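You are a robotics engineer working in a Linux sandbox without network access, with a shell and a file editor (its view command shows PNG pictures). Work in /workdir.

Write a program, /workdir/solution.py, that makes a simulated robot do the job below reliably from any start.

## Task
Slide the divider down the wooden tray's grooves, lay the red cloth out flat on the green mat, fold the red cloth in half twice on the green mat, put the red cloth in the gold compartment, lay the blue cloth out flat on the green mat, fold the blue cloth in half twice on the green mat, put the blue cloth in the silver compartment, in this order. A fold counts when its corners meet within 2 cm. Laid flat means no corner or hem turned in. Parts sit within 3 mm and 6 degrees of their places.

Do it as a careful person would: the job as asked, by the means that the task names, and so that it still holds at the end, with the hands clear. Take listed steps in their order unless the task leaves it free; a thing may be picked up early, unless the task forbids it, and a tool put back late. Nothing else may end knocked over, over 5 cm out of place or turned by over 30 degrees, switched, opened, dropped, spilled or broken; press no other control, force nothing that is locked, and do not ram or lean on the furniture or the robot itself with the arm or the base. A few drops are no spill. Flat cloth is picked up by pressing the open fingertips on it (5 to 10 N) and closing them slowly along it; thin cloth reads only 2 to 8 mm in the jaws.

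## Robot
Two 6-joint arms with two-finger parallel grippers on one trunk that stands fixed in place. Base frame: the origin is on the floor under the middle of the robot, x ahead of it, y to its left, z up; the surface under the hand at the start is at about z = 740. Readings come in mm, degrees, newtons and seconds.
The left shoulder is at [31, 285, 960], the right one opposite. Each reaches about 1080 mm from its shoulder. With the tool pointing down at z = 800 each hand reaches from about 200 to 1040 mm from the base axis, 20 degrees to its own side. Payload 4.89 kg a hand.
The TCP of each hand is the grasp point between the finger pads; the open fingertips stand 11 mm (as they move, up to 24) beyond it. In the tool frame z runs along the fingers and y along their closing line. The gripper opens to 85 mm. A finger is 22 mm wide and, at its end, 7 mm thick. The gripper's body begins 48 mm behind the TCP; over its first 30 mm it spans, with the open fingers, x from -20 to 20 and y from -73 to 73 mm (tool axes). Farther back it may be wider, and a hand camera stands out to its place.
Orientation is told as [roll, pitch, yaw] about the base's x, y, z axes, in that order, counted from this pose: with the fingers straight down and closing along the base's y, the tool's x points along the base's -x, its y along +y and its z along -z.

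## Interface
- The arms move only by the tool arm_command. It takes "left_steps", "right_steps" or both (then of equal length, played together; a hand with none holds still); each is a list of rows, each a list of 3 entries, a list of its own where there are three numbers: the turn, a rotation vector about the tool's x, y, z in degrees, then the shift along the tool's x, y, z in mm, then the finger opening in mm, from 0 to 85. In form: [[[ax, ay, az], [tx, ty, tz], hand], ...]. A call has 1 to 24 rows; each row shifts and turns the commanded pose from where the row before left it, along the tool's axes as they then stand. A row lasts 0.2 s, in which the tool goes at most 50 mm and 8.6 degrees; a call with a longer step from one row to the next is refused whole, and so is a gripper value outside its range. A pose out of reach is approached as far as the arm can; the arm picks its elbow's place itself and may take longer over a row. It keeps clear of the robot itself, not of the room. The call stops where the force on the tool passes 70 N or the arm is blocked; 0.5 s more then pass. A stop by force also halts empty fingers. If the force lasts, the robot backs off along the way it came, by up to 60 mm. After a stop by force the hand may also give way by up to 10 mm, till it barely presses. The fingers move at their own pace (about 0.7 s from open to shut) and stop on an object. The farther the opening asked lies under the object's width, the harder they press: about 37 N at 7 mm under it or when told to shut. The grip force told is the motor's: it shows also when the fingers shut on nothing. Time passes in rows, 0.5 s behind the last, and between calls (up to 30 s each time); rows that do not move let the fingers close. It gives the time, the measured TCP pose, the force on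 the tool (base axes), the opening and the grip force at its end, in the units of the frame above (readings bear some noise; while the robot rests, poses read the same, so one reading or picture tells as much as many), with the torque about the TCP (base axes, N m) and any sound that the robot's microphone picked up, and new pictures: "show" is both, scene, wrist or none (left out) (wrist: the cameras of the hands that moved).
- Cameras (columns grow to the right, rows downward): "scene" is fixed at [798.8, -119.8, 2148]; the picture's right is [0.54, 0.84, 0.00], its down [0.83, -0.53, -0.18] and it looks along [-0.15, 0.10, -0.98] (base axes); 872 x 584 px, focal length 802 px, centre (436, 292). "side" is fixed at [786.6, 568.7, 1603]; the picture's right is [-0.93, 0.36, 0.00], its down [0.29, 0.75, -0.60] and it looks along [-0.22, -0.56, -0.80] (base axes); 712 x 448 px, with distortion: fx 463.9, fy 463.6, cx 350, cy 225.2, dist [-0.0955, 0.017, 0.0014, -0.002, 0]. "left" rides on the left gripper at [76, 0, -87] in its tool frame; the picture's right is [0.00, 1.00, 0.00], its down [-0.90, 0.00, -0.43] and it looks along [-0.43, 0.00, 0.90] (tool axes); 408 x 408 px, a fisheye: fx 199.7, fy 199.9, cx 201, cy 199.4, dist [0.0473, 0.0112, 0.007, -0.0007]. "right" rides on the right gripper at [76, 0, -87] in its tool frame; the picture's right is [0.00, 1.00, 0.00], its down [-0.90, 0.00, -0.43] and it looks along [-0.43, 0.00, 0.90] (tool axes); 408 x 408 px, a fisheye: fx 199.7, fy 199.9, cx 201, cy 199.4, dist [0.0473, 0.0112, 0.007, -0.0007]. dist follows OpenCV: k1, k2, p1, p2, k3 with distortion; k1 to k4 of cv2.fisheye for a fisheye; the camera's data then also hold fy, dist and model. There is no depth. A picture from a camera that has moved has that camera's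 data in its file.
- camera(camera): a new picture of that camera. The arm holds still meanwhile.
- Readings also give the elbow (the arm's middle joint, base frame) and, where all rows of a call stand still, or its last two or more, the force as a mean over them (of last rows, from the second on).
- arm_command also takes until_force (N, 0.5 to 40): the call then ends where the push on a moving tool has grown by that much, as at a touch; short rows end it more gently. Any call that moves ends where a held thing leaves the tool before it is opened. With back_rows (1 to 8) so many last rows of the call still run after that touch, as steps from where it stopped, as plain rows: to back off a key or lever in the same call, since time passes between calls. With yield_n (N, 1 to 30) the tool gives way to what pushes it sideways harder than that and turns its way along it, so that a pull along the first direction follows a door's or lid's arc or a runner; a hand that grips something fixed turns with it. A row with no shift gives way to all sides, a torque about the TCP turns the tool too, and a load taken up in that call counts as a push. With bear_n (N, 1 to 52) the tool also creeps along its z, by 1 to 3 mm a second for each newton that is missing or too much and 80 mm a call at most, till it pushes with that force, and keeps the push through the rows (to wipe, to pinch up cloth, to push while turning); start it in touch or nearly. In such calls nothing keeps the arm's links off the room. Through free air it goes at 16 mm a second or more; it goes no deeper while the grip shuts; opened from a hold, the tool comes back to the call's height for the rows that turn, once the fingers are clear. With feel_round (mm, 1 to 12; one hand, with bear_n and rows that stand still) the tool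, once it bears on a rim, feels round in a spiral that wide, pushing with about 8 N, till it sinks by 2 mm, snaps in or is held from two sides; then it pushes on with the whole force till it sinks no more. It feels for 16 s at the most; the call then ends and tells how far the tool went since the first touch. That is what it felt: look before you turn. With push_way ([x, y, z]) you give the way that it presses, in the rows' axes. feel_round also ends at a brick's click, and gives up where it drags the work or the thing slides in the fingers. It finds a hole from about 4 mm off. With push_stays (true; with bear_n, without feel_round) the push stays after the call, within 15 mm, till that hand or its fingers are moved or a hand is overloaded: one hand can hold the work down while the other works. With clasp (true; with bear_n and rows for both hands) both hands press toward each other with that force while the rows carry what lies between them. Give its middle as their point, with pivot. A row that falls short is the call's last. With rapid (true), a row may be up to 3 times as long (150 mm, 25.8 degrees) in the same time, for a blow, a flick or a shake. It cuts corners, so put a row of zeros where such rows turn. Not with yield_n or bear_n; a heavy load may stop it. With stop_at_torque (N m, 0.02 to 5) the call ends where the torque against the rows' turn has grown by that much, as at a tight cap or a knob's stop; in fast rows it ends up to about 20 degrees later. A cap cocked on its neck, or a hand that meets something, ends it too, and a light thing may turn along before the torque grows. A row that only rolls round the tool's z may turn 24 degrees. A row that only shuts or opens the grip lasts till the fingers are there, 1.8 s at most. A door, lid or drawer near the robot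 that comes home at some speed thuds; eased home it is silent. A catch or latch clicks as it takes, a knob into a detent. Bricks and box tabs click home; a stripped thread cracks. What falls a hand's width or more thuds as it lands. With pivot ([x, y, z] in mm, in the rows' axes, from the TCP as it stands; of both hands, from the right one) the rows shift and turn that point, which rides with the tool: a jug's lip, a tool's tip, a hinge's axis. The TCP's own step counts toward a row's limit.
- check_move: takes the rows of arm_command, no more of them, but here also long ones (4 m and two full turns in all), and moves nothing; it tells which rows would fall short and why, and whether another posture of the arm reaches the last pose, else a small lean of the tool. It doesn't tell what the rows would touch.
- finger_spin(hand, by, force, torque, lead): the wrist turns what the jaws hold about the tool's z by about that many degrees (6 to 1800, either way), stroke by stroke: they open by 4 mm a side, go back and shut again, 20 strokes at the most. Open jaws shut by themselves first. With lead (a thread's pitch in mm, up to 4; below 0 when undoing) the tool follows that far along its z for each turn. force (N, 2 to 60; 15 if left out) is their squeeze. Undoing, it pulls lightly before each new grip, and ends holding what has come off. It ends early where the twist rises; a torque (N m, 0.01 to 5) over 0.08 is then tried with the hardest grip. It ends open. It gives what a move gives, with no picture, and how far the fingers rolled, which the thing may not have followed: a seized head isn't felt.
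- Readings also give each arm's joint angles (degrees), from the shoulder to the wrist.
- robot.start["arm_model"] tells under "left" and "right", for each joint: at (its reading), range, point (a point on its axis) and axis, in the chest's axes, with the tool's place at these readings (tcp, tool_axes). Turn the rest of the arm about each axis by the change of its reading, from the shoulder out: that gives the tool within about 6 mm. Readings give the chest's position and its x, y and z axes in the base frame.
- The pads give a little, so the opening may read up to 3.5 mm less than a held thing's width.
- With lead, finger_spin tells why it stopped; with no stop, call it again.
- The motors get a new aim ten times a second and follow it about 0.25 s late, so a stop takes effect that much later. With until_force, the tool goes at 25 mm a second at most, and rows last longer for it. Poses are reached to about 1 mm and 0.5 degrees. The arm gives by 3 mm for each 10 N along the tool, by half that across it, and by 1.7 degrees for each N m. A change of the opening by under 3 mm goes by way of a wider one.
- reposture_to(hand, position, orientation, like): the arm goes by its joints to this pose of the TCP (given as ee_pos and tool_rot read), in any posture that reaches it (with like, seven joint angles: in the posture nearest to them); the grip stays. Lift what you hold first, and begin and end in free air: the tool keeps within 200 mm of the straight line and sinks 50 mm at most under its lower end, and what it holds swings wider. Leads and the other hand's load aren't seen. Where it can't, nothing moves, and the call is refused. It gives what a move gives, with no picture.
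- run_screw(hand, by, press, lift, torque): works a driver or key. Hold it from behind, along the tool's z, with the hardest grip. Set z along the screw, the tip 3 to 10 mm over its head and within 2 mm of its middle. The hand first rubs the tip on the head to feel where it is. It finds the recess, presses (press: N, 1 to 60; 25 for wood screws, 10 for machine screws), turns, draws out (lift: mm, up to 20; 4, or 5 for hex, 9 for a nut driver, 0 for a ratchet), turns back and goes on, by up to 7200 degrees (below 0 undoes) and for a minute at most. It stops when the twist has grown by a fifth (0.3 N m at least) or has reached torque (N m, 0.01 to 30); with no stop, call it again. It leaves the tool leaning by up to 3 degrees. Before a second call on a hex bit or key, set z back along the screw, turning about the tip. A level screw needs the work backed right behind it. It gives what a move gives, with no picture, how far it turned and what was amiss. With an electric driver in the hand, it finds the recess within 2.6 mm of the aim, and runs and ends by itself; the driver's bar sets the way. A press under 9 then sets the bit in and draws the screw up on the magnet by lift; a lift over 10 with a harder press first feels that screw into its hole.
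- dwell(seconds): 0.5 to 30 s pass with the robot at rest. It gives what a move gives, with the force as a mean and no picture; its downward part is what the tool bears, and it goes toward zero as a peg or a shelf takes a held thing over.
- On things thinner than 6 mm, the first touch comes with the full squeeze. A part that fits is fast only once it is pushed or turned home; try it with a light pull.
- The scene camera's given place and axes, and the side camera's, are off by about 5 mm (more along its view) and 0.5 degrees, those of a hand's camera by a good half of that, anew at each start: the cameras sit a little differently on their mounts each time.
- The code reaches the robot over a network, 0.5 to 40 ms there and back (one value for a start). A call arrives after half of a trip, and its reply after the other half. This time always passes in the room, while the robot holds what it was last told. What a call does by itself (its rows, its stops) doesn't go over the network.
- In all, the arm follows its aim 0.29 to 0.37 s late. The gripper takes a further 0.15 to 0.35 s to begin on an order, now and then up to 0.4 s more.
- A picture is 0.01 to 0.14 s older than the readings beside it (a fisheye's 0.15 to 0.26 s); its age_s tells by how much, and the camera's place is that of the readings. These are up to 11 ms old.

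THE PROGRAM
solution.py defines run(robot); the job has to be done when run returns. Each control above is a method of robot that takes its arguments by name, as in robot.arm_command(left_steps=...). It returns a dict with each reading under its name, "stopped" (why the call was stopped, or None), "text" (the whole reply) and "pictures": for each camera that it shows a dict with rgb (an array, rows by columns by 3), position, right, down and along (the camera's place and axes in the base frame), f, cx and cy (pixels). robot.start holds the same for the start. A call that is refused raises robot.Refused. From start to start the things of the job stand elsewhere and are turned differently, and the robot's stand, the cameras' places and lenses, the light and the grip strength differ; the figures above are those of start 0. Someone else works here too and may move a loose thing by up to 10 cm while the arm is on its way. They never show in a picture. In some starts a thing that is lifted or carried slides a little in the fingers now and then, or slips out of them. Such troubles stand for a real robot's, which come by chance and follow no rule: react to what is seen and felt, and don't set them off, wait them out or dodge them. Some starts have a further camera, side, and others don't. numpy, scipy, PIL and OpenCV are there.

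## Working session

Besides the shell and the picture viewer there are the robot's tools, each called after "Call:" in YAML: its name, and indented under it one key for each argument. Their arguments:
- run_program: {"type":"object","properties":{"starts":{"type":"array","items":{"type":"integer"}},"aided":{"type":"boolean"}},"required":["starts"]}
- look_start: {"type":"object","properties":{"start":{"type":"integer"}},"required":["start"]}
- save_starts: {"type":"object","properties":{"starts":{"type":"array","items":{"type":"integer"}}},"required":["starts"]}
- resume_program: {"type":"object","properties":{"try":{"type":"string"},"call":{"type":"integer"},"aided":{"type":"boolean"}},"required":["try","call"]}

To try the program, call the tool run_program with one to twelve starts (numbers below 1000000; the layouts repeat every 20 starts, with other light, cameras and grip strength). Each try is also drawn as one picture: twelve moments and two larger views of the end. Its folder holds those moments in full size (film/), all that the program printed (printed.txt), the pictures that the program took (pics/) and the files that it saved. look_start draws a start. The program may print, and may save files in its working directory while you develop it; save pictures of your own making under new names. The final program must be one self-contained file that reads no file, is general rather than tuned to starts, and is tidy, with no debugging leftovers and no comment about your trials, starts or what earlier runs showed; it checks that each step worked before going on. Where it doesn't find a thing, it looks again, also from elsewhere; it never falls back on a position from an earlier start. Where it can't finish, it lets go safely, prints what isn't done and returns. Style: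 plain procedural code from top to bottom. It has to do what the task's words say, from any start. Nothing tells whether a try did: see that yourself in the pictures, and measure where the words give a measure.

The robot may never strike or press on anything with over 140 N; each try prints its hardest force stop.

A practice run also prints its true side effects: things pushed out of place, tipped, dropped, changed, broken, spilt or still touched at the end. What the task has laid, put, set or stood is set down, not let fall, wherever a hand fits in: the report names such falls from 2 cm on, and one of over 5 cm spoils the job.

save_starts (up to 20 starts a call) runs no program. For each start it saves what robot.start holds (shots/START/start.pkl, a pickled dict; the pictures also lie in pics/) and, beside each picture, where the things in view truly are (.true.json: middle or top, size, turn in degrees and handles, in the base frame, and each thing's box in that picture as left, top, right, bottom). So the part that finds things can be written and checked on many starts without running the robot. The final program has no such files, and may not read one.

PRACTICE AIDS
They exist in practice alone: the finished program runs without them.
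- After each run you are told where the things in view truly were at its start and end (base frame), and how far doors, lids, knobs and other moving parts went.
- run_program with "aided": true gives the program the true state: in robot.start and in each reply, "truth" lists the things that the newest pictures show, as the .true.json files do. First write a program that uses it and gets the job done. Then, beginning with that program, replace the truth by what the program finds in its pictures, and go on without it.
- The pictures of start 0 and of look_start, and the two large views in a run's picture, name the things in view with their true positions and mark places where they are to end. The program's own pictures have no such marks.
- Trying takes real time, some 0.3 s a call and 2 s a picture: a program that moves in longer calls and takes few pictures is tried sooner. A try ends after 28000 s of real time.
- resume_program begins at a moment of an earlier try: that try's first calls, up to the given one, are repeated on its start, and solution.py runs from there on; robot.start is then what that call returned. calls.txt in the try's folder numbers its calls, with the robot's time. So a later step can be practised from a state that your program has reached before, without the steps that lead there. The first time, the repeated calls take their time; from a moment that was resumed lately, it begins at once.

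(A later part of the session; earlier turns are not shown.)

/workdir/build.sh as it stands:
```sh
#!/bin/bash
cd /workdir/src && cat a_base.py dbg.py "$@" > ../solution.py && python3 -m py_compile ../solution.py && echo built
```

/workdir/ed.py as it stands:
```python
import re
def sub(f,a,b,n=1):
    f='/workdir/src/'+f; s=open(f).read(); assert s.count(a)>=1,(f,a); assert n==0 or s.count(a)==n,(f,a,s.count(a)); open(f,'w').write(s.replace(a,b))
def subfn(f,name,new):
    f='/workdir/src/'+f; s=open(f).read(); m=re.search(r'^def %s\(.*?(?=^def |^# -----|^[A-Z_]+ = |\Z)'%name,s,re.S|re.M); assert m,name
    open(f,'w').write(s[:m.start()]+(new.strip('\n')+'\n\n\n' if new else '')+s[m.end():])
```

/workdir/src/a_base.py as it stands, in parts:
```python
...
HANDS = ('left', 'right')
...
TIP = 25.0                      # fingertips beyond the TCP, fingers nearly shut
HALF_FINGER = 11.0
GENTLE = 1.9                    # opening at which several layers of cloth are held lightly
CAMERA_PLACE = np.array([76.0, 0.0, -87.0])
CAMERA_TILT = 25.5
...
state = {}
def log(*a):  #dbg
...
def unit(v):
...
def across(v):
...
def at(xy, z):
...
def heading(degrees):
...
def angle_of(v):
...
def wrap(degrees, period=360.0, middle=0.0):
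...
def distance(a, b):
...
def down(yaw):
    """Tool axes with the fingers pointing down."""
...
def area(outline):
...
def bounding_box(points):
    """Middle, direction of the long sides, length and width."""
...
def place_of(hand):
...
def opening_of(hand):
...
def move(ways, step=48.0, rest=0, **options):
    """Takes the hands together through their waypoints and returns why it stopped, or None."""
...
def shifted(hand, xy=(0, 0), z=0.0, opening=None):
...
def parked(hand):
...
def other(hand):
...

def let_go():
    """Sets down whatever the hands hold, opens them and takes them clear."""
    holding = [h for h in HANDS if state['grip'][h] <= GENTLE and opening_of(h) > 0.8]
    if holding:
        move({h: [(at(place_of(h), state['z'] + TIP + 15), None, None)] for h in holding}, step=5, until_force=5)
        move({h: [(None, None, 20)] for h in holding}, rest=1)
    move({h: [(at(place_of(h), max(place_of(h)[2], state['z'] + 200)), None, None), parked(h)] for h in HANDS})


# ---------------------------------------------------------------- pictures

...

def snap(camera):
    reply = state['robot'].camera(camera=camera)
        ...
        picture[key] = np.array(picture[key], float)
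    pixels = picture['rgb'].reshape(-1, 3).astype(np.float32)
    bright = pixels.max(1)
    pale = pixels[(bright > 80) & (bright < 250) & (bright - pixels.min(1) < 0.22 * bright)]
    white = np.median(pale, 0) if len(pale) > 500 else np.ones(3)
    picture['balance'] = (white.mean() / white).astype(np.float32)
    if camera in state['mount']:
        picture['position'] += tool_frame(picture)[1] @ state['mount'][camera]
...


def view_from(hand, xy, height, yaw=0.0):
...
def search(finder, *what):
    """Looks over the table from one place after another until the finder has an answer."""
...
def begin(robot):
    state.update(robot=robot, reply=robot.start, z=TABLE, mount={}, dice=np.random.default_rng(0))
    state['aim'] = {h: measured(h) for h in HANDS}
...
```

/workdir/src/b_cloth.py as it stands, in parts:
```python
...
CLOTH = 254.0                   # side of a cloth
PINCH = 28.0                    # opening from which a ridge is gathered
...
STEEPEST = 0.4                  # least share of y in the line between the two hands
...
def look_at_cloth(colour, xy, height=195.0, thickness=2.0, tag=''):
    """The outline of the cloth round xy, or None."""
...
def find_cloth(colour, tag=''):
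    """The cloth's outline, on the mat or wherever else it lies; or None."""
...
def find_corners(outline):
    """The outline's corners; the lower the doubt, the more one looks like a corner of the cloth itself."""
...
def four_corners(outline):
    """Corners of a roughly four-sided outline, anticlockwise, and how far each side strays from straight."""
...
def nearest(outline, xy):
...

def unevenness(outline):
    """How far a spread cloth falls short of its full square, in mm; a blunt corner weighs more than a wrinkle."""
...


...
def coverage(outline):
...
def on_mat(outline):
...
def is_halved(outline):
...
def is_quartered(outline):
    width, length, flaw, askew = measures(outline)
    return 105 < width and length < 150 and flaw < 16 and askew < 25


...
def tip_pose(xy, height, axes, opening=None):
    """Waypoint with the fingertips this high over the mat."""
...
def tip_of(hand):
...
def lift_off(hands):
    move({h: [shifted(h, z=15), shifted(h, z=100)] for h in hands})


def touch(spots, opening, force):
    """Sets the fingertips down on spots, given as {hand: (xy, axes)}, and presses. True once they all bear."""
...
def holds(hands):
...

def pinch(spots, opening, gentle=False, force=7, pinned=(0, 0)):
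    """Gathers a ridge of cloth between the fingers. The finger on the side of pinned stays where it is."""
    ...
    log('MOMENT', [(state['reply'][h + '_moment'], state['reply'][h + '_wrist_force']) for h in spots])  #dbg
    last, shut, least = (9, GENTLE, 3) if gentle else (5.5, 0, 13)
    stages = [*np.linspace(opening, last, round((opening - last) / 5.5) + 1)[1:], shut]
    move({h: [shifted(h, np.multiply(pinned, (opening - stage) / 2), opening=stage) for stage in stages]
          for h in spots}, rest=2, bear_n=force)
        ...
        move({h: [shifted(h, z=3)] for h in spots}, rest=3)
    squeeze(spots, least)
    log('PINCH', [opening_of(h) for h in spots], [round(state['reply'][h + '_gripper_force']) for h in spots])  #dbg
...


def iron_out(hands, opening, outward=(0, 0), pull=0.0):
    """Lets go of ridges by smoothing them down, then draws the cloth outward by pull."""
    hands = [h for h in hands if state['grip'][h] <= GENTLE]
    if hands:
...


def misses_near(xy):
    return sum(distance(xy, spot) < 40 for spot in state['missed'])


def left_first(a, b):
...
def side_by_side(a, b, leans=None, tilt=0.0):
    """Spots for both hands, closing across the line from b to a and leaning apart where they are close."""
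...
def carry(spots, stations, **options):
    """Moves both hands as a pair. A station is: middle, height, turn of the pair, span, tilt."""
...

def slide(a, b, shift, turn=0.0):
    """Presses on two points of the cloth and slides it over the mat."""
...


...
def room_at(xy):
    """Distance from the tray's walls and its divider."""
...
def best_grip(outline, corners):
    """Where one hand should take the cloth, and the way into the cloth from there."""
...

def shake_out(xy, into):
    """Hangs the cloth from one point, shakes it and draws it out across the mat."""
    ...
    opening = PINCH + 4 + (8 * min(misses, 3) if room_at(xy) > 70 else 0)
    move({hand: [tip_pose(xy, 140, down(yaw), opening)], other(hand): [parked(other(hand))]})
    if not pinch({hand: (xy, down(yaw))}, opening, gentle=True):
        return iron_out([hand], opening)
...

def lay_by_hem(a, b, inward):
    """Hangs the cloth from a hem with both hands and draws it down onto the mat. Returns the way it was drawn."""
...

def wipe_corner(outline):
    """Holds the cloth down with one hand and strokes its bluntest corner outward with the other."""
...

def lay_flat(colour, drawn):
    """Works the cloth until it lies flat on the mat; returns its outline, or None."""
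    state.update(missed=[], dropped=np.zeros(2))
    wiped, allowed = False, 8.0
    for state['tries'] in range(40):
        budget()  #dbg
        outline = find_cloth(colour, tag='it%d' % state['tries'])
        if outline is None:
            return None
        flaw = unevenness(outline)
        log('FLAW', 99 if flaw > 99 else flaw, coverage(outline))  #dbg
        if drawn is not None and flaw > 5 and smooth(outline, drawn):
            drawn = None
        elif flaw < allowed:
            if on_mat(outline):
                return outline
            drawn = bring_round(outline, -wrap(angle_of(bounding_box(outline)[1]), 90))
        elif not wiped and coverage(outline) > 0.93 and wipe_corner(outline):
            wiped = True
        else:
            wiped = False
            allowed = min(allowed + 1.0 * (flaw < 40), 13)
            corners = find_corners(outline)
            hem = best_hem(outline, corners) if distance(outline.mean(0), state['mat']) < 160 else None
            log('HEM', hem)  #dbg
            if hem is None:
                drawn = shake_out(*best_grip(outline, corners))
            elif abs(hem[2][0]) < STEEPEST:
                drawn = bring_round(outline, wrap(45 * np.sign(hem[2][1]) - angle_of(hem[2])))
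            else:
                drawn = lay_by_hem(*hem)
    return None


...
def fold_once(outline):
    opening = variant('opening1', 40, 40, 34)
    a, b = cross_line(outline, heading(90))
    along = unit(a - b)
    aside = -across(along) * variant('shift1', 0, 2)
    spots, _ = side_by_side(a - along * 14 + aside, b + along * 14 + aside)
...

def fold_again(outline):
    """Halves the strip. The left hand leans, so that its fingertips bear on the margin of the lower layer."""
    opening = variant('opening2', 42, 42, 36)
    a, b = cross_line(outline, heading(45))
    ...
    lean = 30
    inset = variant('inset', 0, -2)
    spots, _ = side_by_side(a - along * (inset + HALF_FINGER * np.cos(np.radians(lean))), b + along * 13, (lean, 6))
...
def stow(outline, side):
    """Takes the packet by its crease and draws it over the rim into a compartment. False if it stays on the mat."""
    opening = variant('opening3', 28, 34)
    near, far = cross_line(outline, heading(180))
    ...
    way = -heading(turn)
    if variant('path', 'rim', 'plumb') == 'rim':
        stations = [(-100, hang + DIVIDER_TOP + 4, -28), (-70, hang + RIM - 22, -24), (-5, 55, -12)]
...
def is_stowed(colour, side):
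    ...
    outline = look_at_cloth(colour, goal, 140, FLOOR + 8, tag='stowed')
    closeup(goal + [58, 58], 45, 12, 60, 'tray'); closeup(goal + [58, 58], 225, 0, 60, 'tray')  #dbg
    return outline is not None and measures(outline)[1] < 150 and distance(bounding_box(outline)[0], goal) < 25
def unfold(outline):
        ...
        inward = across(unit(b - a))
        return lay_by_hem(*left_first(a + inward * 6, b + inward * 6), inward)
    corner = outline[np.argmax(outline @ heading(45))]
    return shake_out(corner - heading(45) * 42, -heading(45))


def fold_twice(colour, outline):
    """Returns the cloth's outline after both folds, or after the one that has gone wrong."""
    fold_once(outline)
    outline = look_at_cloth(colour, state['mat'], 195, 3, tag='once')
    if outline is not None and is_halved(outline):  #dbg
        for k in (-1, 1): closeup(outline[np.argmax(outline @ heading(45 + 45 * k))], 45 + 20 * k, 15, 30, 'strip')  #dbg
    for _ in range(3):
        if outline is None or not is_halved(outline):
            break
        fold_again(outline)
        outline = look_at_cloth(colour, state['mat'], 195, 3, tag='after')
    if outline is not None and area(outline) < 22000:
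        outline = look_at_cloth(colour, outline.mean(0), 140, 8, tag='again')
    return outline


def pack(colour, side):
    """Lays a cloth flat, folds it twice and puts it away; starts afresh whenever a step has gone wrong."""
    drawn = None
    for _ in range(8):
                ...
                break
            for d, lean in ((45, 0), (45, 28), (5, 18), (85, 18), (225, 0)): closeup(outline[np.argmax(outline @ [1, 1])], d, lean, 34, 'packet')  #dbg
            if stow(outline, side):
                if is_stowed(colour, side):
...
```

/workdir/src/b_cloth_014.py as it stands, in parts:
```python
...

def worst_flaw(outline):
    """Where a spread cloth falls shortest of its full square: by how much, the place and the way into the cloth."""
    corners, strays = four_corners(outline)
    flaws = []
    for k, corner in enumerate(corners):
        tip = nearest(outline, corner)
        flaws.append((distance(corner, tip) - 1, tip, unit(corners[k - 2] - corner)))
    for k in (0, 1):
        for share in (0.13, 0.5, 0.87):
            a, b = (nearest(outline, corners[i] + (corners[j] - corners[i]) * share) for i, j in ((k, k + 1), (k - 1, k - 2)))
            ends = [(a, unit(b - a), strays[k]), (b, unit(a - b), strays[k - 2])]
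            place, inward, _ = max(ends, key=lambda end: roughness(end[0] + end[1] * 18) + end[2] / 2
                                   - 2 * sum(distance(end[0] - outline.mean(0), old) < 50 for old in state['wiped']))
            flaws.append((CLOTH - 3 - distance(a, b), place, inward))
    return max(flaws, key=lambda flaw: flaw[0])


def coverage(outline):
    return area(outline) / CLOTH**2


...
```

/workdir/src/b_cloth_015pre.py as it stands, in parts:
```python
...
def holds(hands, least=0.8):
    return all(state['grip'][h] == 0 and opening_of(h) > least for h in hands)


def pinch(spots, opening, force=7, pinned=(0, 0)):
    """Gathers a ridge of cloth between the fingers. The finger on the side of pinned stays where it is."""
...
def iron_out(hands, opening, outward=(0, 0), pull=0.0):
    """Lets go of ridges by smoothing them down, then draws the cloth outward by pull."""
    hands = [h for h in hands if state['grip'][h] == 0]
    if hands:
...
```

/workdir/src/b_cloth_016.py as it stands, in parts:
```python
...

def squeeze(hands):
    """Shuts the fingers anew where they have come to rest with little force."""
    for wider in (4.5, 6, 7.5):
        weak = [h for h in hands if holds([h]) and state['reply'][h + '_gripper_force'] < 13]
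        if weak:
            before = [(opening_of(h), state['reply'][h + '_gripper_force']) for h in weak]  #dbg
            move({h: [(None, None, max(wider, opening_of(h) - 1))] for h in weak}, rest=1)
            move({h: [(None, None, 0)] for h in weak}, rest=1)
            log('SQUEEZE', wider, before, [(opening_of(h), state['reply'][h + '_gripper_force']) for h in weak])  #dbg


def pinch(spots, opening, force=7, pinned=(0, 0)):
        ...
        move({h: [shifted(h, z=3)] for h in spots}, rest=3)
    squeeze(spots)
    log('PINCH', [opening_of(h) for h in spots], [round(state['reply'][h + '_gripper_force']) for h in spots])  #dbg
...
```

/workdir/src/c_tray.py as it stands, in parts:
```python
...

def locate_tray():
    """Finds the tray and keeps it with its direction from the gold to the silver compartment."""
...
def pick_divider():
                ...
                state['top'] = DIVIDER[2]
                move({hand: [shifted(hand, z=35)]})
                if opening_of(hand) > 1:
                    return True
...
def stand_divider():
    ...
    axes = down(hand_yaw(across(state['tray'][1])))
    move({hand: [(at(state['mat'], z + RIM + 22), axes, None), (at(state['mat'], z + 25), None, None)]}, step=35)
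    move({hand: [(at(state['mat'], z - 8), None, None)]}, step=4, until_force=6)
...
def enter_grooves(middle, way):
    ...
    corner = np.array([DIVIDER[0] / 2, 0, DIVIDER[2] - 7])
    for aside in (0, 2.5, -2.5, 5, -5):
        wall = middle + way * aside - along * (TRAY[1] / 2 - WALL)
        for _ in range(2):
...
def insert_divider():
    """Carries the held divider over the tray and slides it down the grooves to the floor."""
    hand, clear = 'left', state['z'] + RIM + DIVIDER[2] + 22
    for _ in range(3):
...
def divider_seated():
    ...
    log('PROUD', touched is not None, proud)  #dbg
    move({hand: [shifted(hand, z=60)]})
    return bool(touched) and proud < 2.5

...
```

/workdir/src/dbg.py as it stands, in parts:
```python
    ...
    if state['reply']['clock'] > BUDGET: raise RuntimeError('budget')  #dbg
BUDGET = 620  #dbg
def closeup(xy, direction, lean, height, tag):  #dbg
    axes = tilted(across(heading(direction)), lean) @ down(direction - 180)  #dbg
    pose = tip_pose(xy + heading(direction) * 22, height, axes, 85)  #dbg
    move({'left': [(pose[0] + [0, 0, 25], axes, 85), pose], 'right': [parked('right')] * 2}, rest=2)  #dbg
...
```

View /workdir/pics/a.png

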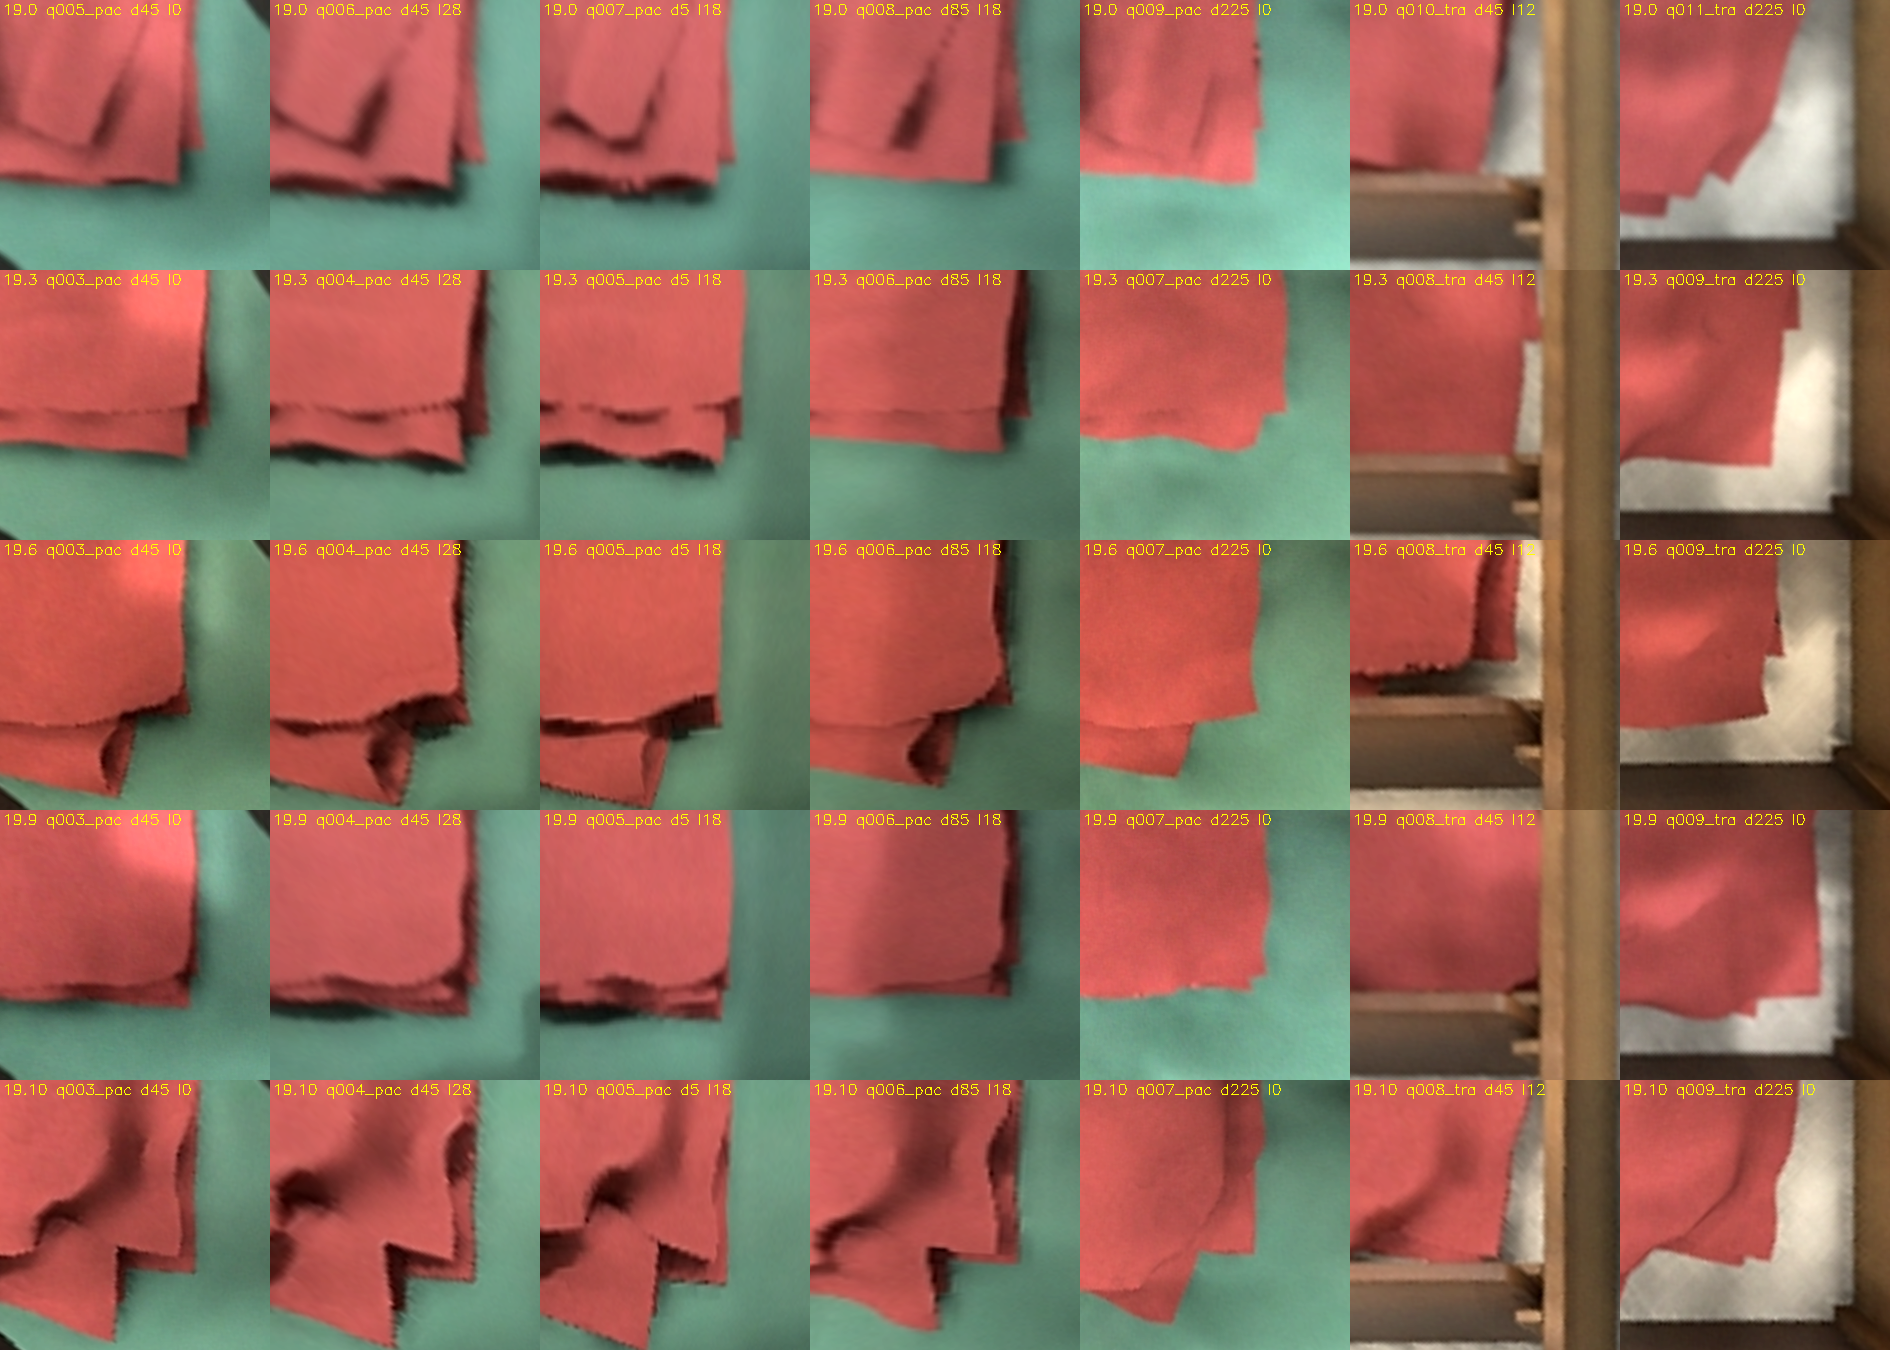

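```bash
cd /workdir; python3 - <<'E'
import glob,re,collections
R=collections.defaultdict(list)
for f in glob.glob('runs/01[69]_*/log.txt'):
    pull=None; sm=False
    for l in open(f):
        w=l.split()
        if len(w)<2: continue
        if w[1]=='VARIANT' and w[2]=='pull': pull=w[3]; sm=False
        if w[1]=='SMOOTH': sm=True
        if w[1]=='FLAW' and sm: R[pull].append(round(float(w[2]))); sm=False
for k in R: print(k,sorted(R[k]))
E
cp src/b_cloth.py src/b_cloth_019.py; cp src/c_tray.py src/c_tray_019.py; cp src/a_base.py src/a_base_019.py
python3 - <<'E'
from ed import sub, subfn
A='a_base.py'; B='b_cloth.py'; C='c_tray.py'
sub(A,"GENTLE = 1.9                    # opening at which several layers of cloth are held lightly\n","")
subfn(A,'let_go','''
def let_go():
    """Sets down whatever the hands hold, opens them and takes them clear."""
    holding = [h for h in HANDS if state['grip'][h] == 0 and opening_of(h) > 0.8]
    if holding:
        move({h: [(at(place_of(h), state['z'] + TIP + 15), None, None)] for h in holding}, step=5, until_force=5)
        move({h: [(None, None, 20)] for h in holding}, rest=1)
    move({h: [(at(place_of(h), max(place_of(h)[2], state['z'] + 130)), None, None)] for h in HANDS})
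    move({h: [(None, None, 85), (None, None, 85), parked(h)] for h in HANDS})
''')
sub(A,"""    pixels = picture['rgb'].reshape(-1, 3).astype(np.float32)
    bright = pixels.max(1)
    pale = pixels[(bright > 80) & (bright < 250) & (bright - pixels.min(1) < 0.22 * bright)]
    white = np.median(pale, 0) if len(pale) > 500 else np.ones(3)
    picture['balance'] = (white.mean() / white).astype(np.float32)
""","""    if camera not in state['balance'] or picture['position'][2] > state['z'] + 260:
        state['balance'][camera] = white_balance(picture)
    picture['balance'] = state['balance'][camera]
""")
sub(A,"def snap(camera):",'''def white_balance(picture):
    """Gains that turn the pale parts of a wide view grey."""
    pixels = picture['rgb'].reshape(-1, 3).astype(np.float32)
    bright = pixels.max(1)
    pale = pixels[(bright > 80) & (bright < 250) & (bright - pixels.min(1) < 0.22 * bright)]
    white = np.median(pale, 0) if len(pale) > 500 else np.ones(3)
    return (white.mean() / white).astype(np.float32)


def snap(camera):''')
sub(A,"mount={}, dice","mount={}, balance={}, dice")

sub(B,"    move({h: [shifted(h, z=15), shifted(h, z=100)] for h in hands})","    move({h: [shifted(h, z=15), shifted(h, z=60), shifted(h, z=100, opening=85)] for h in hands})")
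sub(B,"state['grip'][h] <= GENTLE and","state['grip'][h] == 0 and")
sub(B,"if state['grip'][h] <= GENTLE]","if state['grip'][h] == 0]")
subfn(B,'squeeze','''
def squeeze(hands):
    """Shuts the fingers anew where they have come to rest with too little force."""
    for wider in (4.5, 6, 7.5):
        weak = [h for h in hands if holds([h]) and state['reply'][h + '_gripper_force'] < 13]
        if weak:
            before = [(opening_of(h), state['reply'][h + '_gripper_force']) for h in weak]  #dbg
            move({h: [(None, None, max(wider, opening_of(h) - 1))] for h in weak}, rest=1)
            move({h: [(None, None, 0)] for h in weak}, rest=1)
            log('SQUEEZE', wider, before, [(opening_of(h), state['reply'][h + '_gripper_force']) for h in weak])  #dbg
''')
sub(B,"def pinch(spots, opening, gentle=False, force=7, pinned=(0, 0)):","def pinch(spots, opening, force=7, pinned=(0, 0)):")
sub(B,"""    last, shut, least = (9, GENTLE, 3) if gentle else (5.5, 0, 13)
    stages = [*np.linspace(opening, last, round((opening - last) / 5.5) + 1)[1:], shut]
""","""    stages = np.linspace(opening, 0, round(opening / 5.5) + 1)[1:]
""")
sub(B,"    squeeze(spots, least)","    squeeze(spots)")
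sub(B,"def misses_near(xy):",'''def foothold(outline, xy, closing, opening):
    """The place nearest to xy at which both fingertips stand on the cloth."""
    feet = [closing * end * (opening / 2 + 5) + across(closing) * side * 7 for end in (1, -1) for side in (1, -1)]
    shifts = [heading(turn) * reach for reach in range(0, 25, 3) for turn in range(0, 360, 15)]
    contour = outline.astype(np.float32)
    return next((xy + shift for shift in shifts
                 if all(cv2.pointPolygonTest(contour, tuple(xy + shift + foot), False) > 0 for foot in feet)), xy)


def misses_near(xy):''')
sub(B,"def slide(a, b, shift, turn=0.0):",'''def stroke(xy, way, length, opening, force=5):
    """Presses on the cloth and draws its top layer along."""
    hand = 'right'
    move({other(hand): [parked(other(hand))]})
    if touch({hand: (xy, down(wrap(angle_of(way), 180, 60)))}, opening, force):
        move({hand: [shifted(hand, way * length)]}, step=5, rest=1, bear_n=force)
        lift_off([hand])


def slide(a, b, shift, turn=0.0):''')
sub(B,"def shake_out(xy, into):","def shake_out(outline, xy, into):")
sub(B,"""    move({hand: [tip_pose(xy, 140, down(yaw), opening)], other(hand): [parked(other(hand))]})
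    if not pinch({hand: (xy, down(yaw))}, opening, gentle=True):""","""    if room_at(xy) > 70:
        xy = foothold(outline, xy, heading(yaw + 90), opening)
    move({hand: [tip_pose(xy, 140, down(yaw), opening)], other(hand): [parked(other(hand))]})
    if not pinch({hand: (xy, down(yaw))}, opening):""")
subfn(B,'lay_by_hem','''
def lay_by_hem(outline, a, b, inward):
    """Hangs the cloth from a hem with both hands and draws it down onto the mat. Returns the way it was drawn."""
    along = unit(a - b)
    opening = PINCH + 7 * min(2, misses_near(a) + misses_near(b))
    a, b = (foothold(outline, xy + inward * (8 + opening / 2), inward, opening)
            for xy in (a - along * 14, b + along * 14))
    if distance(a, b) < 72:
        state['missed'] += [a, b]
        return None
    spots, turn = side_by_side(a, b)
    if not pinch(spots, opening):
        again = {h: (xy + inward * 12, axes) for h, (xy, axes) in spots.items() if not holds([h])}
        if len(again) > 1 or not pinch(again, opening + 8):
            return iron_out(HANDS, opening)
    middle, span = (a + b) / 2, distance(a, b) - 1
    way = -np.sign(inward @ heading(turn)) * heading(0)
    hang = CLOTH - opening - 8
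    end = state['mat'] + way * (CLOTH / 2 - opening + (35 if span > 0.75 * CLOTH else -8))
    start = end - way * (hang + 85)
    high = state['mat'] - way * 80
    top = hang + (25 if span > 0.75 * CLOTH else 75)
    carry(spots, [(middle, 40, turn, span, 0), (middle, 110, turn, span, 0),
                  ((middle + high) / 2, top, turn / 2, span, 0), (high, top, 0, span, 0)], rest=1)
    if span < CLOTH - 37 and holds(HANDS):
        carry(spots, [(high, top, 0, 1.1 * CLOTH, 0)], until_force=3)
        log('SPAN', distance(tip_of('left'), tip_of('right')) - 4, 'from', span)  #dbg
        span = distance(tip_of('left'), tip_of('right')) - 4
    carry(spots, [(start, top, 0, span, 0), (start, hang + 18, 0, span, 0), (start + way * 45, hang - 5, 0, span, 0),
                  (end - way * 20, 45, 0, span, 0), (end + way * 8, 24, 0, span, 0)], step=35, rest=1)
    carry(spots, [(end - way * 8, 6, 0, span, 0)], step=10)
    iron_out(HANDS, opening, way, variant('pull', 0, 12))
    state.update(missed=[], dropped=end)
    return way
''')
subfn(B,'unevenness','''
def worst_flaw(outline):
    """How far a spread cloth falls short of its full square, in mm; where it does, and the way into the cloth."""
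    if coverage(outline) < 0.88:
        return np.inf, None, None
    corners, strays = four_corners(outline)
    flaws = []
    for k, corner in enumerate(corners):
        blunt = distance(corner, nearest(outline, corner))
        flaws.append((1.6 * blunt - 1, nearest(outline, corner), unit(corners[k - 2] - corner)))
        for share in (0.13, 0.3, 0.5, 0.7, 0.87):
            here, opposite = (nearest(outline, corners[i] + (corners[j] - corners[i]) * share)
                              for i, j in ((k - 1, k), (k - 2, k - 3)))
            short = CLOTH - 3 - distance(here, opposite) - max(0, strays[k - 3] - strays[k - 1]) / 10
            flaws.append((max(short, 1.3 * strays[k - 1] + short / 100), here, unit(opposite - here)))
    flaw, spot, inward = max(flaws, key=lambda flaw: flaw[0])
    askew = abs(distance(corners[0], corners[2]) - distance(corners[1], corners[3]))
    log('UNEVEN', 'blunt', np.array([distance(c, nearest(outline, c)) for c in corners]), 'stray', strays, 'worst', flaw, spot, inward, 'askew', askew)  #dbg
    return max(flaw, askew / 2), spot, inward
''')
subfn(B,'wipe_corner','''
def unroll(spot, inward, depth, under):
    """Strokes out a corner or a piece of hem that is caught under the cloth, or on top of it."""
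    log('UNROLL', spot, inward, depth, under)  #dbg
    force = variant('force_u', 5, 8)
    if under:
        stroke(spot + inward * 6, inward, min(depth + 25, 65), 0, force)
    else:
        stroke(spot + inward * min(depth, 20), -inward, min(depth + 25, 65), 0, force)
''')
subfn(B,'lay_flat','''
def lay_flat(colour, drawn):
    """Works the cloth until it lies flat on the mat; returns its outline, or None."""
    state.update(missed=[], dropped=np.zeros(2))
    nearly, stroked = 0, False
    for state['tries'] in range(60):
        budget()  #dbg
        outline = find_cloth(colour, tag='it%d' % state['tries'])
        if outline is None:
            return None
        flaw, spot, inward = worst_flaw(outline)
        log('FLAW', 99 if flaw > 99 else flaw, coverage(outline))  #dbg
        if drawn is not None and flaw > 5 and smooth(outline, drawn):
            drawn = None
        elif flaw < min(8 + nearly, 11):
            if on_mat(outline):
                return outline
            drawn = bring_round(outline, -wrap(angle_of(bounding_box(outline)[1]), 90))
        elif nearly and not stroked and coverage(outline) > 0.925:
            drawn, stroked = unroll(spot, inward, flaw, nearly % 3 != 0), True
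        else:
            nearly, stroked = nearly + (stroked or coverage(outline) > 0.925), False
            corners = find_corners(outline)
            hem = best_hem(outline, corners) if distance(outline.mean(0), state['mat']) < 160 else None
            log('HEM', hem)  #dbg
            if hem is None:
                drawn = shake_out(outline, *best_grip(outline, corners))
            elif abs(hem[2][0]) < STEEPEST:
                drawn = bring_round(outline, wrap(45 * np.sign(hem[2][1]) - angle_of(hem[2])))
            else:
                drawn = lay_by_hem(outline, *hem)
    return None
''')
sub(B,"variant('opening1', 40, 40, 34)","variant('opening1', 34, 38)")
sub(B,"variant('shift1', 0, 2)","variant('shift1', 1)")
sub(B,"def fold_again(outline):",'''def bare_margin(outline):
    """Draws the middle of the strip's top layer towards the crease, which bares a margin of the lower layer."""
    a, b = cross_line(outline, heading(45))
    stroke(b + unit(a - b) * 32, unit(b - a), variant('slide', 8, 12), 40)


def fold_again(outline):''')
sub(B,"variant('opening2', 42, 42, 36)","variant('opening2', 42, 36)")
sub(B,"variant('inset', 0, -2)","variant('inset', 1, 3)")
sub(B,"variant('opening3', 28, 34)","variant('opening3', 28)")
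sub(B,"variant('path', 'rim', 'plumb')","variant('path', 'rim')")
sub(B,"lay_by_hem(*left_first(a + inward * 6","lay_by_hem(outline, *left_first(a + inward * 6")
sub(B,"return shake_out(corner - ","return shake_out(outline, corner - ")
subfn(B,'fold_twice','''
def fold_twice(colour, outline):
    """Returns the cloth's outline after both folds, or after the one that has gone wrong."""
    fold_once(outline)
    outline = look_at_cloth(colour, state['mat'], 195, 3, tag='once')
    if outline is None or not is_halved(outline):
        return outline
    bare_margin(outline)
    outline = look_at_cloth(colour, state['mat'], 195, 3, tag='bared')
    closeup(cross_line(outline, heading(45))[0], 45, 15, 30, 'strip')  #dbg
    for _ in range(3):
        if outline is None or not is_halved(outline):
            break
        fold_again(outline)
        outline = look_at_cloth(colour, state['mat'], 195, 3, tag='after')
    if outline is not None and area(outline) < 22000:
        outline = look_at_cloth(colour, outline.mean(0), 140, 8, tag='again')
    return outline
''')
sub(B,"return 105 < width and length < 150 and flaw < 16 and askew < 25","return 112 < width and length < 138 and flaw < 9.5 and askew < 14")
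sub(B,"for d, lean in ((45, 0), (45, 28), (5, 18), (85, 18), (225, 0)): closeup(outline[np.argmax(outline @ [1, 1])], d, lean, 34, 'packet')  #dbg","closeup(outline[np.argmax(outline @ [1, 1])], 45, 28, 34, 'packet')  #dbg")
sub(B,"    closeup(goal + [58, 58], 45, 12, 60, 'tray'); closeup(goal + [58, 58], 225, 0, 60, 'tray')  #dbg","    if outline is not None: closeup(outline[np.argmax(outline @ [1, 1])], 45, 0, 50, 'tray', -45)  #dbg")
sub(B,"            if stow(outline, side):","            if not look_at_tray():\n                return False\n            if stow(outline, side):")
sub('dbg.py',"def closeup(xy, direction, lean, height, tag):","def closeup(xy, direction, lean, height, tag, off=22):")
sub('dbg.py',"heading(direction) * 22","heading(direction) * off")
sub('dbg.py',"BUDGET = 620","BUDGET = 800")
subfn(C,'locate_tray','''
def look_at_tray():
    """Measures the tray where it was last seen, or else seeks it. Returns the picture, or None."""
    for height in (150, 190, 130):
        middle, way = state['tray']
        yaw = hand_yaw(across(way))
        picture = view_from('left', middle + heading(yaw) * 50, height, yaw)
        save(picture, 'tray')  #dbg
        tray = measure_tray(picture, middle, way)
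        rough = tray or search(tray_in)
        if rough is not None:
            state['tray'] = (rough[0], rough[1] * np.sign(rough[1] @ way))
        if tray is not None:
            return picture
    return None


def locate_tray():
    """Finds the tray and keeps it with its direction from the gold to the silver compartment."""
    for _ in range(3):
        state['tray'] = search(tray_in)
        picture = state['tray'] and look_at_tray()
        gold = picture and read_labels(picture, *state['tray'])
        if gold:
            state['tray'] = (state['tray'][0], -gold * state['tray'][1])
            return True
    return False
''')
sub(C,"move({hand: [shifted(hand, z=35)]})\n                if opening_of","move({hand: [shifted(hand, z=60)]})\n                if opening_of")
sub(C,"hand, clear = 'left', state['z'] + RIM + DIVIDER[2] + 22","hand, clear = 'left', state['z'] + RIM + DIVIDER[2] + 45")
sub(C,"(at(state['mat'], z + RIM + 22), axes, None)","(at(state['mat'], z + RIM + 45), axes, None)")
sub(C,"""    for aside in (0, 2.5, -2.5, 5, -5):
        wall = middle""","""    move({hand: [(at(middle, place_of(hand)[2]), down(yaw), None)]}, step=20)
    if move({hand: [(at(middle, state['z'] + RIM + DIVIDER[2] + 14), None, None)]}, step=5, until_force=4):
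        return
    for aside in (0, 2.5, -2.5, 5, -5):
        wall = middle""")
E
./build.sh c_tray.py b_cloth.py e15.py; grep -n GENTLE solution.py; cat mock.py | head -70
```

```text
12 [4, 5, 6, 6, 6, 6, 7, 7, 8, 9, 10, 10, 11, 12, 13, 14, 14, 15, 15, 16, 16, 17, 18, 18, 18, 19, 22, 25, 26, 27, 29, 32, 33, 33, 34, 41, 99, 99]
0 [5, 5, 6, 6, 7, 7, 8, 8, 8, 8, 9, 9, 10, 13, 13, 13, 14, 14, 16, 17, 18, 28, 29, 31, 32, 32, 36]
built
"""Kinematic stand-in: catches coding errors only. usage: mock.py start pkl..."""
import sys,os,pickle,json,glob,numpy as np,inspect,importlib.util,shutil
from scipy.spatial.transform import Rotation as Rot
F=np.diag([-1.,1,-1])
from reach import margin
class Refused(Exception): pass
class Robot:
    Refused=Refused
    def __init__(s,k,files):
        s.start=pickle.load(open(f'/workdir/shots/{k}/start.pkl','rb')); s.files=files; s.t=0
        j=json.load(open(glob.glob(f'/workdir/shots/{k}/pics/*scene.true.json')[0]))
        s.start['truth']=j if isinstance(j,list) else j.get('things',j)
        s.p={h:np.array(s.start[h+'_ee_pos']) for h in('left','right')}; s.R={h:F.copy() for h in s.p}; s.g={h:85. for h in s.p}; s.last=s.start['pictures']['left']
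    def reply(s):
        r=dict(clock=s.t,stopped=None,text='',pictures={})
        for h in s.p:
            r.update({h+'_ee_pos':s.p[h].tolist(),h+'_tool_rot':Rot.from_matrix(s.R[h]@F).as_euler('xyz',degrees=True).tolist(),h+'_opening':max(s.g[h],1.8),h+'_gripper_force':40.,h+'_wrist_force':[0,0,7],h+'_moment':[0,0,0]})
        return r
    def arm_command(s,left_steps=None,right_steps=None,**kw):
        assert not(left_steps and right_steps) or len(left_steps)==len(right_steps)
        for h,rows in(('left',left_steps),('right',right_steps)):
            assert rows is None or 0<len(rows)<=24
            for w,t,g in rows or []:
                k=3 if kw.get('rapid') else 1
                assert np.linalg.norm(w)<=8.6*k and np.linalg.norm(t)<=50*k and 0<=g<=85,(w,t,g)
                json.dumps([w,t,g,kw])
                s.p[h]=s.p[h]+s.R[h]@t; s.R[h]=s.R[h]@Rot.from_rotvec(np.radians(w)).as_matrix(); s.g[h]=g
                if margin(h,s.p[h],s.R[h])<12: print('REACH',h,s.p[h].round(),round(margin(h,s.p[h],s.R[h])),inspect.stack()[2].function,inspect.stack()[3].function)
                if s.p[h][2]<755 and 'until_force' not in kw: print('LOW',h,s.p[h])
        s.t+=.2*len(left_steps or right_steps)+.5
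        names=[f.function for f in inspect.stack()[:4]]
        r=s.reply()
        if 'feel_mat' in names and 'until_force' in kw: s.p['left'][2]=763.5; r=s.reply(); r['stopped']='force'
        if kw.get('until_force')==12: s.p['left'][2]+=6; r=s.reply(); r['stopped']='force'
        return r
    def check_move(s,**kw): return dict(text='all rows can be reached',stopped=None)
    def dwell(s,seconds): return s.reply()
    def camera(s,camera):
        s.start["x"]=0
        names=[f.function for f in inspect.stack()[:6]]
        if camera in('scene','side'): return dict(pictures={camera:s.start['pictures'][camera]},text='',stopped=None)
        if any(n.startswith('look_at_cloth') for n in names) and s.files: s.last=pickle.load(open(s.files.pop(0),'rb'))['pic']
        else:
            for n,f in (('search','s01_search_mat_in'),('locate_tray','s03_tray'),('pick_divider','s07_divider'),('insert_divider','s08_hover'),('divider_seated','s09_final')):
                if n in names: s.last=pickle.load(open(f'/workdir/runs/011_start0/{f}.pkl','rb'))['pic']; break
        return dict(pictures={camera:dict(s.last)},text='',stopped=None)
files=[os.path.abspath(f) for f in sys.argv[2:]]
shutil.rmtree('/tmp/mock',ignore_errors=True); os.makedirs('/tmp/mock'); os.chdir('/tmp/mock')
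spec=importlib.util.spec_from_file_location('sol','/workdir/solution.py'); m=importlib.util.module_from_spec(spec); spec.loader.exec_module(m)
pk=m.pack; m.pack=lambda c,sd: pk(os.environ.get('COLOUR',c),int(os.environ.get('SIDE',sd)))
m.mount_error=lambda p:np.zeros(3)
m.run(Robot(int(sys.argv[1]),files))
if os.path.exists('log.txt'): print(''.join(l[:170].rstrip()+'\n' for l in open('log.txt') if ' move ' not in l))
```

```bash
cd /workdir; sed -i "s/('locate_tray','s03_tray')/('look_at_tray','s03_tray')/" mock.py; R=runs/016_start6; Q=runs/016_start1; P=runs/019_start7; SIDE=1 python3 mock.py 0 $R/v01.pkl $R/v02.pkl runs/019_start0/v06.pkl runs/019_start3/v11.pkl $Q/v06.pkl $Q/v06.pkl $Q/v11.pkl $Q/v11.pkl $P/v11.pkl $P/v11.pkl $P/v11.pkl $P/v21.pkl $P/v21.pkl $P/v21.pkl $R/v07.pkl $R/v07.pkl $R/v08.pkl $R/v08.pkl $R/v09.pkl $R/v10.pkl $R/v11.pkl 2>&1 | grep -v "MOMENT\|PINCH\|VARIANT" | cut -c1-200 | head -120
```

```text
Not done: folding the red cloth and putting it in the gold compartment
Not done: folding the blue cloth and putting it in the silver compartment
   2.1 SEARCH mat_in left 0 [614.5, 13.0]
   5.0 MOUNT right [0.0, 0.0, 0.0]
   7.9 MOUNT left [0.0, 0.0, 0.0]
  13.1 MAT Z 740.6
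  16.1 TRAY SCORE 0.9959999918937683
  16.1 SEARCH tray_in left 0 [[616.0, 330.0], [1.0, 0.0]]
  19.2 TRAY [613.4, 330.5] 0.105 [346.3, 175.1]
  19.2 LABELS [5.2, 4.2]
  22.3 SEARCH divider_in left 0 [[838.6, 49.6], [-0.552, -0.834]]
  26.2 DIVIDER None None [[853.0, 51.0, 767.0], -119.0]
  30.1 SEARCH divider_in left 0 [[838.6, 49.6], [-0.552, -0.834]]
  34.0 DIVIDER None None [[853.0, 51.0, 767.0], -119.0]
  37.9 SEARCH divider_in left 0 [[838.6, 49.6], [-0.552, -0.834]]
  41.8 DIVIDER None None [[853.0, 51.0, 767.0], -119.0]
  45.7 SEARCH divider_in left 0 [[838.6, 49.6], [-0.552, -0.834]]
  46.8 SEARCH plate_in left 0 None
  49.7 SEARCH plate_in right -200 None
  52.0 SEARCH plate_in left 250 None
  53.7 SEARCH plate_in scene 0 None
  56.6 SEARCH divider_in left 0 [[838.6, 49.6], [-0.552, -0.834]]
  60.5 DIVIDER None None [[853.0, 51.0, 767.0], -119.0]
  64.4 SEARCH divider_in left 0 [[838.6, 49.6], [-0.552, -0.834]]
  68.3 DIVIDER None None [[853.0, 51.0, 767.0], -119.0]
  72.2 SEARCH divider_in left 0 [[838.6, 49.6], [-0.552, -0.834]]
  76.1 DIVIDER None None [[853.0, 51.0, 767.0], -119.0]
  80.0 SEARCH divider_in left 0 [[838.6, 49.6], [-0.552, -0.834]]
  81.1 SEARCH plate_in left 0 None
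  84.0 SEARCH plate_in right -200 None
  86.3 SEARCH plate_in left 250 None
  88.0 SEARCH plate_in scene 0 None
  90.9 SEARCH divider_in left 0 [[838.6, 49.6], [-0.552, -0.834]]
  94.8 DIVIDER None None [[853.0, 51.0, 767.0], -119.0]
  98.7 SEARCH divider_in left 0 [[838.6, 49.6], [-0.552, -0.834]]
 102.6 DIVIDER None None [[853.0, 51.0, 767.0], -119.0]
 106.5 SEARCH divider_in left 0 [[838.6, 49.6], [-0.552, -0.834]]
 110.4 DIVIDER None None [[853.0, 51.0, 767.0], -119.0]
 114.3 SEARCH divider_in left 0 [[838.6, 49.6], [-0.552, -0.834]]
 115.4 SEARCH plate_in left 0 None
 118.3 SEARCH plate_in right -200 None
 120.6 SEARCH plate_in left 250 None
 122.3 SEARCH plate_in scene 0 None
 125.2 SEARCH divider_in left 0 [[838.6, 49.6], [-0.552, -0.834]]
 129.1 DIVIDER None None [[853.0, 51.0, 767.0], -119.0]
 133.0 SEARCH divider_in left 0 [[838.6, 49.6], [-0.552, -0.834]]
 136.9 DIVIDER None None [[853.0, 51.0, 767.0], -119.0]
 140.8 SEARCH divider_in left 0 [[838.6, 49.6], [-0.552, -0.834]]
 144.7 DIVIDER None None [[853.0, 51.0, 767.0], -119.0]
 148.6 SEARCH divider_in left 0 [[838.6, 49.6], [-0.552, -0.834]]
 149.7 SEARCH plate_in left 0 None
 152.6 SEARCH plate_in right -200 None
 154.9 SEARCH plate_in left 250 None
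 156.6 SEARCH plate_in scene 0 None
 159.5 SEARCH divider_in left 0 [[838.6, 49.6], [-0.552, -0.834]]
 163.4 DIVIDER None None [[853.0, 51.0, 767.0], -119.0]
 167.3 SEARCH divider_in left 0 [[838.6, 49.6], [-0.552, -0.834]]
 171.2 DIVIDER None None [[853.0, 51.0, 767.0], -119.0]
 175.1 SEARCH divider_in left 0 [[838.6, 49.6], [-0.552, -0.834]]
 179.0 DIVIDER None None [[853.0, 51.0, 767.0], -119.0]
 182.9 SEARCH divider_in left 0 [[838.6, 49.6], [-0.552, -0.834]]
 184.0 SEARCH plate_in left 0 None
 186.9 SEARCH plate_in right -200 None
 189.2 SEARCH plate_in left 250 None
 190.9 SEARCH plate_in scene 0 None
 193.8 SEARCH divider_in left 0 [[838.6, 49.6], [-0.552, -0.834]]
 197.7 DIVIDER None None [[853.0, 51.0, 767.0], -119.0]
 201.6 SEARCH divider_in left 0 [[838.6, 49.6], [-0.552, -0.834]]
 205.5 DIVIDER None None [[853.0, 51.0, 767.0], -119.0]
 209.4 SEARCH divider_in left 0 [[838.6, 49.6], [-0.552, -0.834]]
 213.3 DIVIDER None None [[853.0, 51.0, 767.0], -119.0]
 217.2 SEARCH divider_in left 0 [[838.6, 49.6], [-0.552, -0.834]]
 218.3 SEARCH plate_in left 0 None
 221.2 SEARCH plate_in right -200 None
 223.5 SEARCH plate_in left 250 None
 225.2 SEARCH plate_in scene 0 None
 228.1 SEARCH divider_in left 0 [[838.6, 49.6], [-0.552, -0.834]]
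 232.0 DIVIDER None None [[853.0, 51.0, 767.0], -119.0]
 235.9 SEARCH divider_in left 0 [[838.6, 49.6], [-0.552, -0.834]]
 239.8 DIVIDER None None [[853.0, 51.0, 767.0], -119.0]
 243.7 SEARCH divider_in left 0 [[838.6, 49.6], [-0.552, -0.834]]
 247.6 DIVIDER None None [[853.0, 51.0, 767.0], -119.0]
 251.5 SEARCH divider_in left 0 [[838.6, 49.6], [-0.552, -0.834]]
 252.6 SEARCH plate_in left 0 None
 255.5 SEARCH plate_in right -200 None
 257.8 SEARCH plate_in left 250 None
 259.5 SEARCH plate_in scene 0 None
 262.4 SEARCH divider_in left 0 [[838.6, 49.6], [-0.552, -0.834]]
 266.3 DIVIDER None None [[853.0, 51.0, 767.0], -119.0]
 270.2 SEARCH divider_in left 0 [[838.6, 49.6], [-0.552, -0.834]]
 274.1 DIVIDER None None [[853.0, 51.0, 767.0], -119.0]
 278.0 SEARCH divider_in left 0 [[838.6, 49.6], [-0.552, -0.834]]
 281.9 DIVIDER None None [[853.0, 51.0, 767.0], -119.0]
 285.8 SEARCH divider_in left 0 [[838.6, 49.6], [-0.552, -0.834]]
 286.9 SEARCH plate_in left 0 None
 289.8 SEARCH plate_in right -200 None
 292.1 SEARCH plate_in left 250 None
 293.8 SEARCH plate_in scene 0 None
 296.7 SEARCH divider_in left 0 [[838.6, 49.6], [-0.552, -0.834]]
 300.6 DIVIDER None None [[853.0, 51.0, 767.0], -119.0]
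 304.5 SEARCH divider_in left 0 [[838.6, 49.6], [-0.552, -0.834]]
 308.4 DIVIDER None None [[853.0, 51.0, 767.0], -119.0]
 312.3 SEARCH divider_in left 0 [[838.6, 49.6], [-0.552, -0.834]]
 316.2 DIVIDER None None [[853.0, 51.0, 767.0], -119.0]
 320.1 SEARCH divider_in left 0 [[838.6, 49.6], [-0.552, -0.834]]
 321.2 SEARCH plate_in left 0 None
 324.1 SEARCH plate_in right -200 None
 326.4 SEARCH plate_in left 250 None
 328.1 SEARCH plate_in scene 0 None
 331.0 SEARCH divider_in left 0 [[838.6, 49.6], [-0.552, -0.834]]
 334.9 DIVIDER None None [[853.0, 51.0, 767.0], -119.0]
 338.8 SEARCH divider_in left 0 [[838.6, 49.6], [-0.552, -0.834]]
 342.7 DIVIDER None None [[853.0, 51.0, 767.0], -119.0]
 346.6 SEARCH divider_in left 0 [[838.6, 49.6], [-0.552, -0.834]]
 350.5 DIVIDER None None [[853.0, 51.0, 767.0], -119.0]
 354.4 SEARCH divider_in left 0 [[838.6, 49.6], [-0.552, -0.834]]
 357.3 LOOK 1 it0 top 800.0
 360.2 SEARCH cloth_in left 0 [551.1, -291.3]
 363.1 LOOK 2 pile area 12686.3 box [139.6, 136.4] mid [543.8, -292.2] top 800.0
 363.1 FLAW 99 0.197
```

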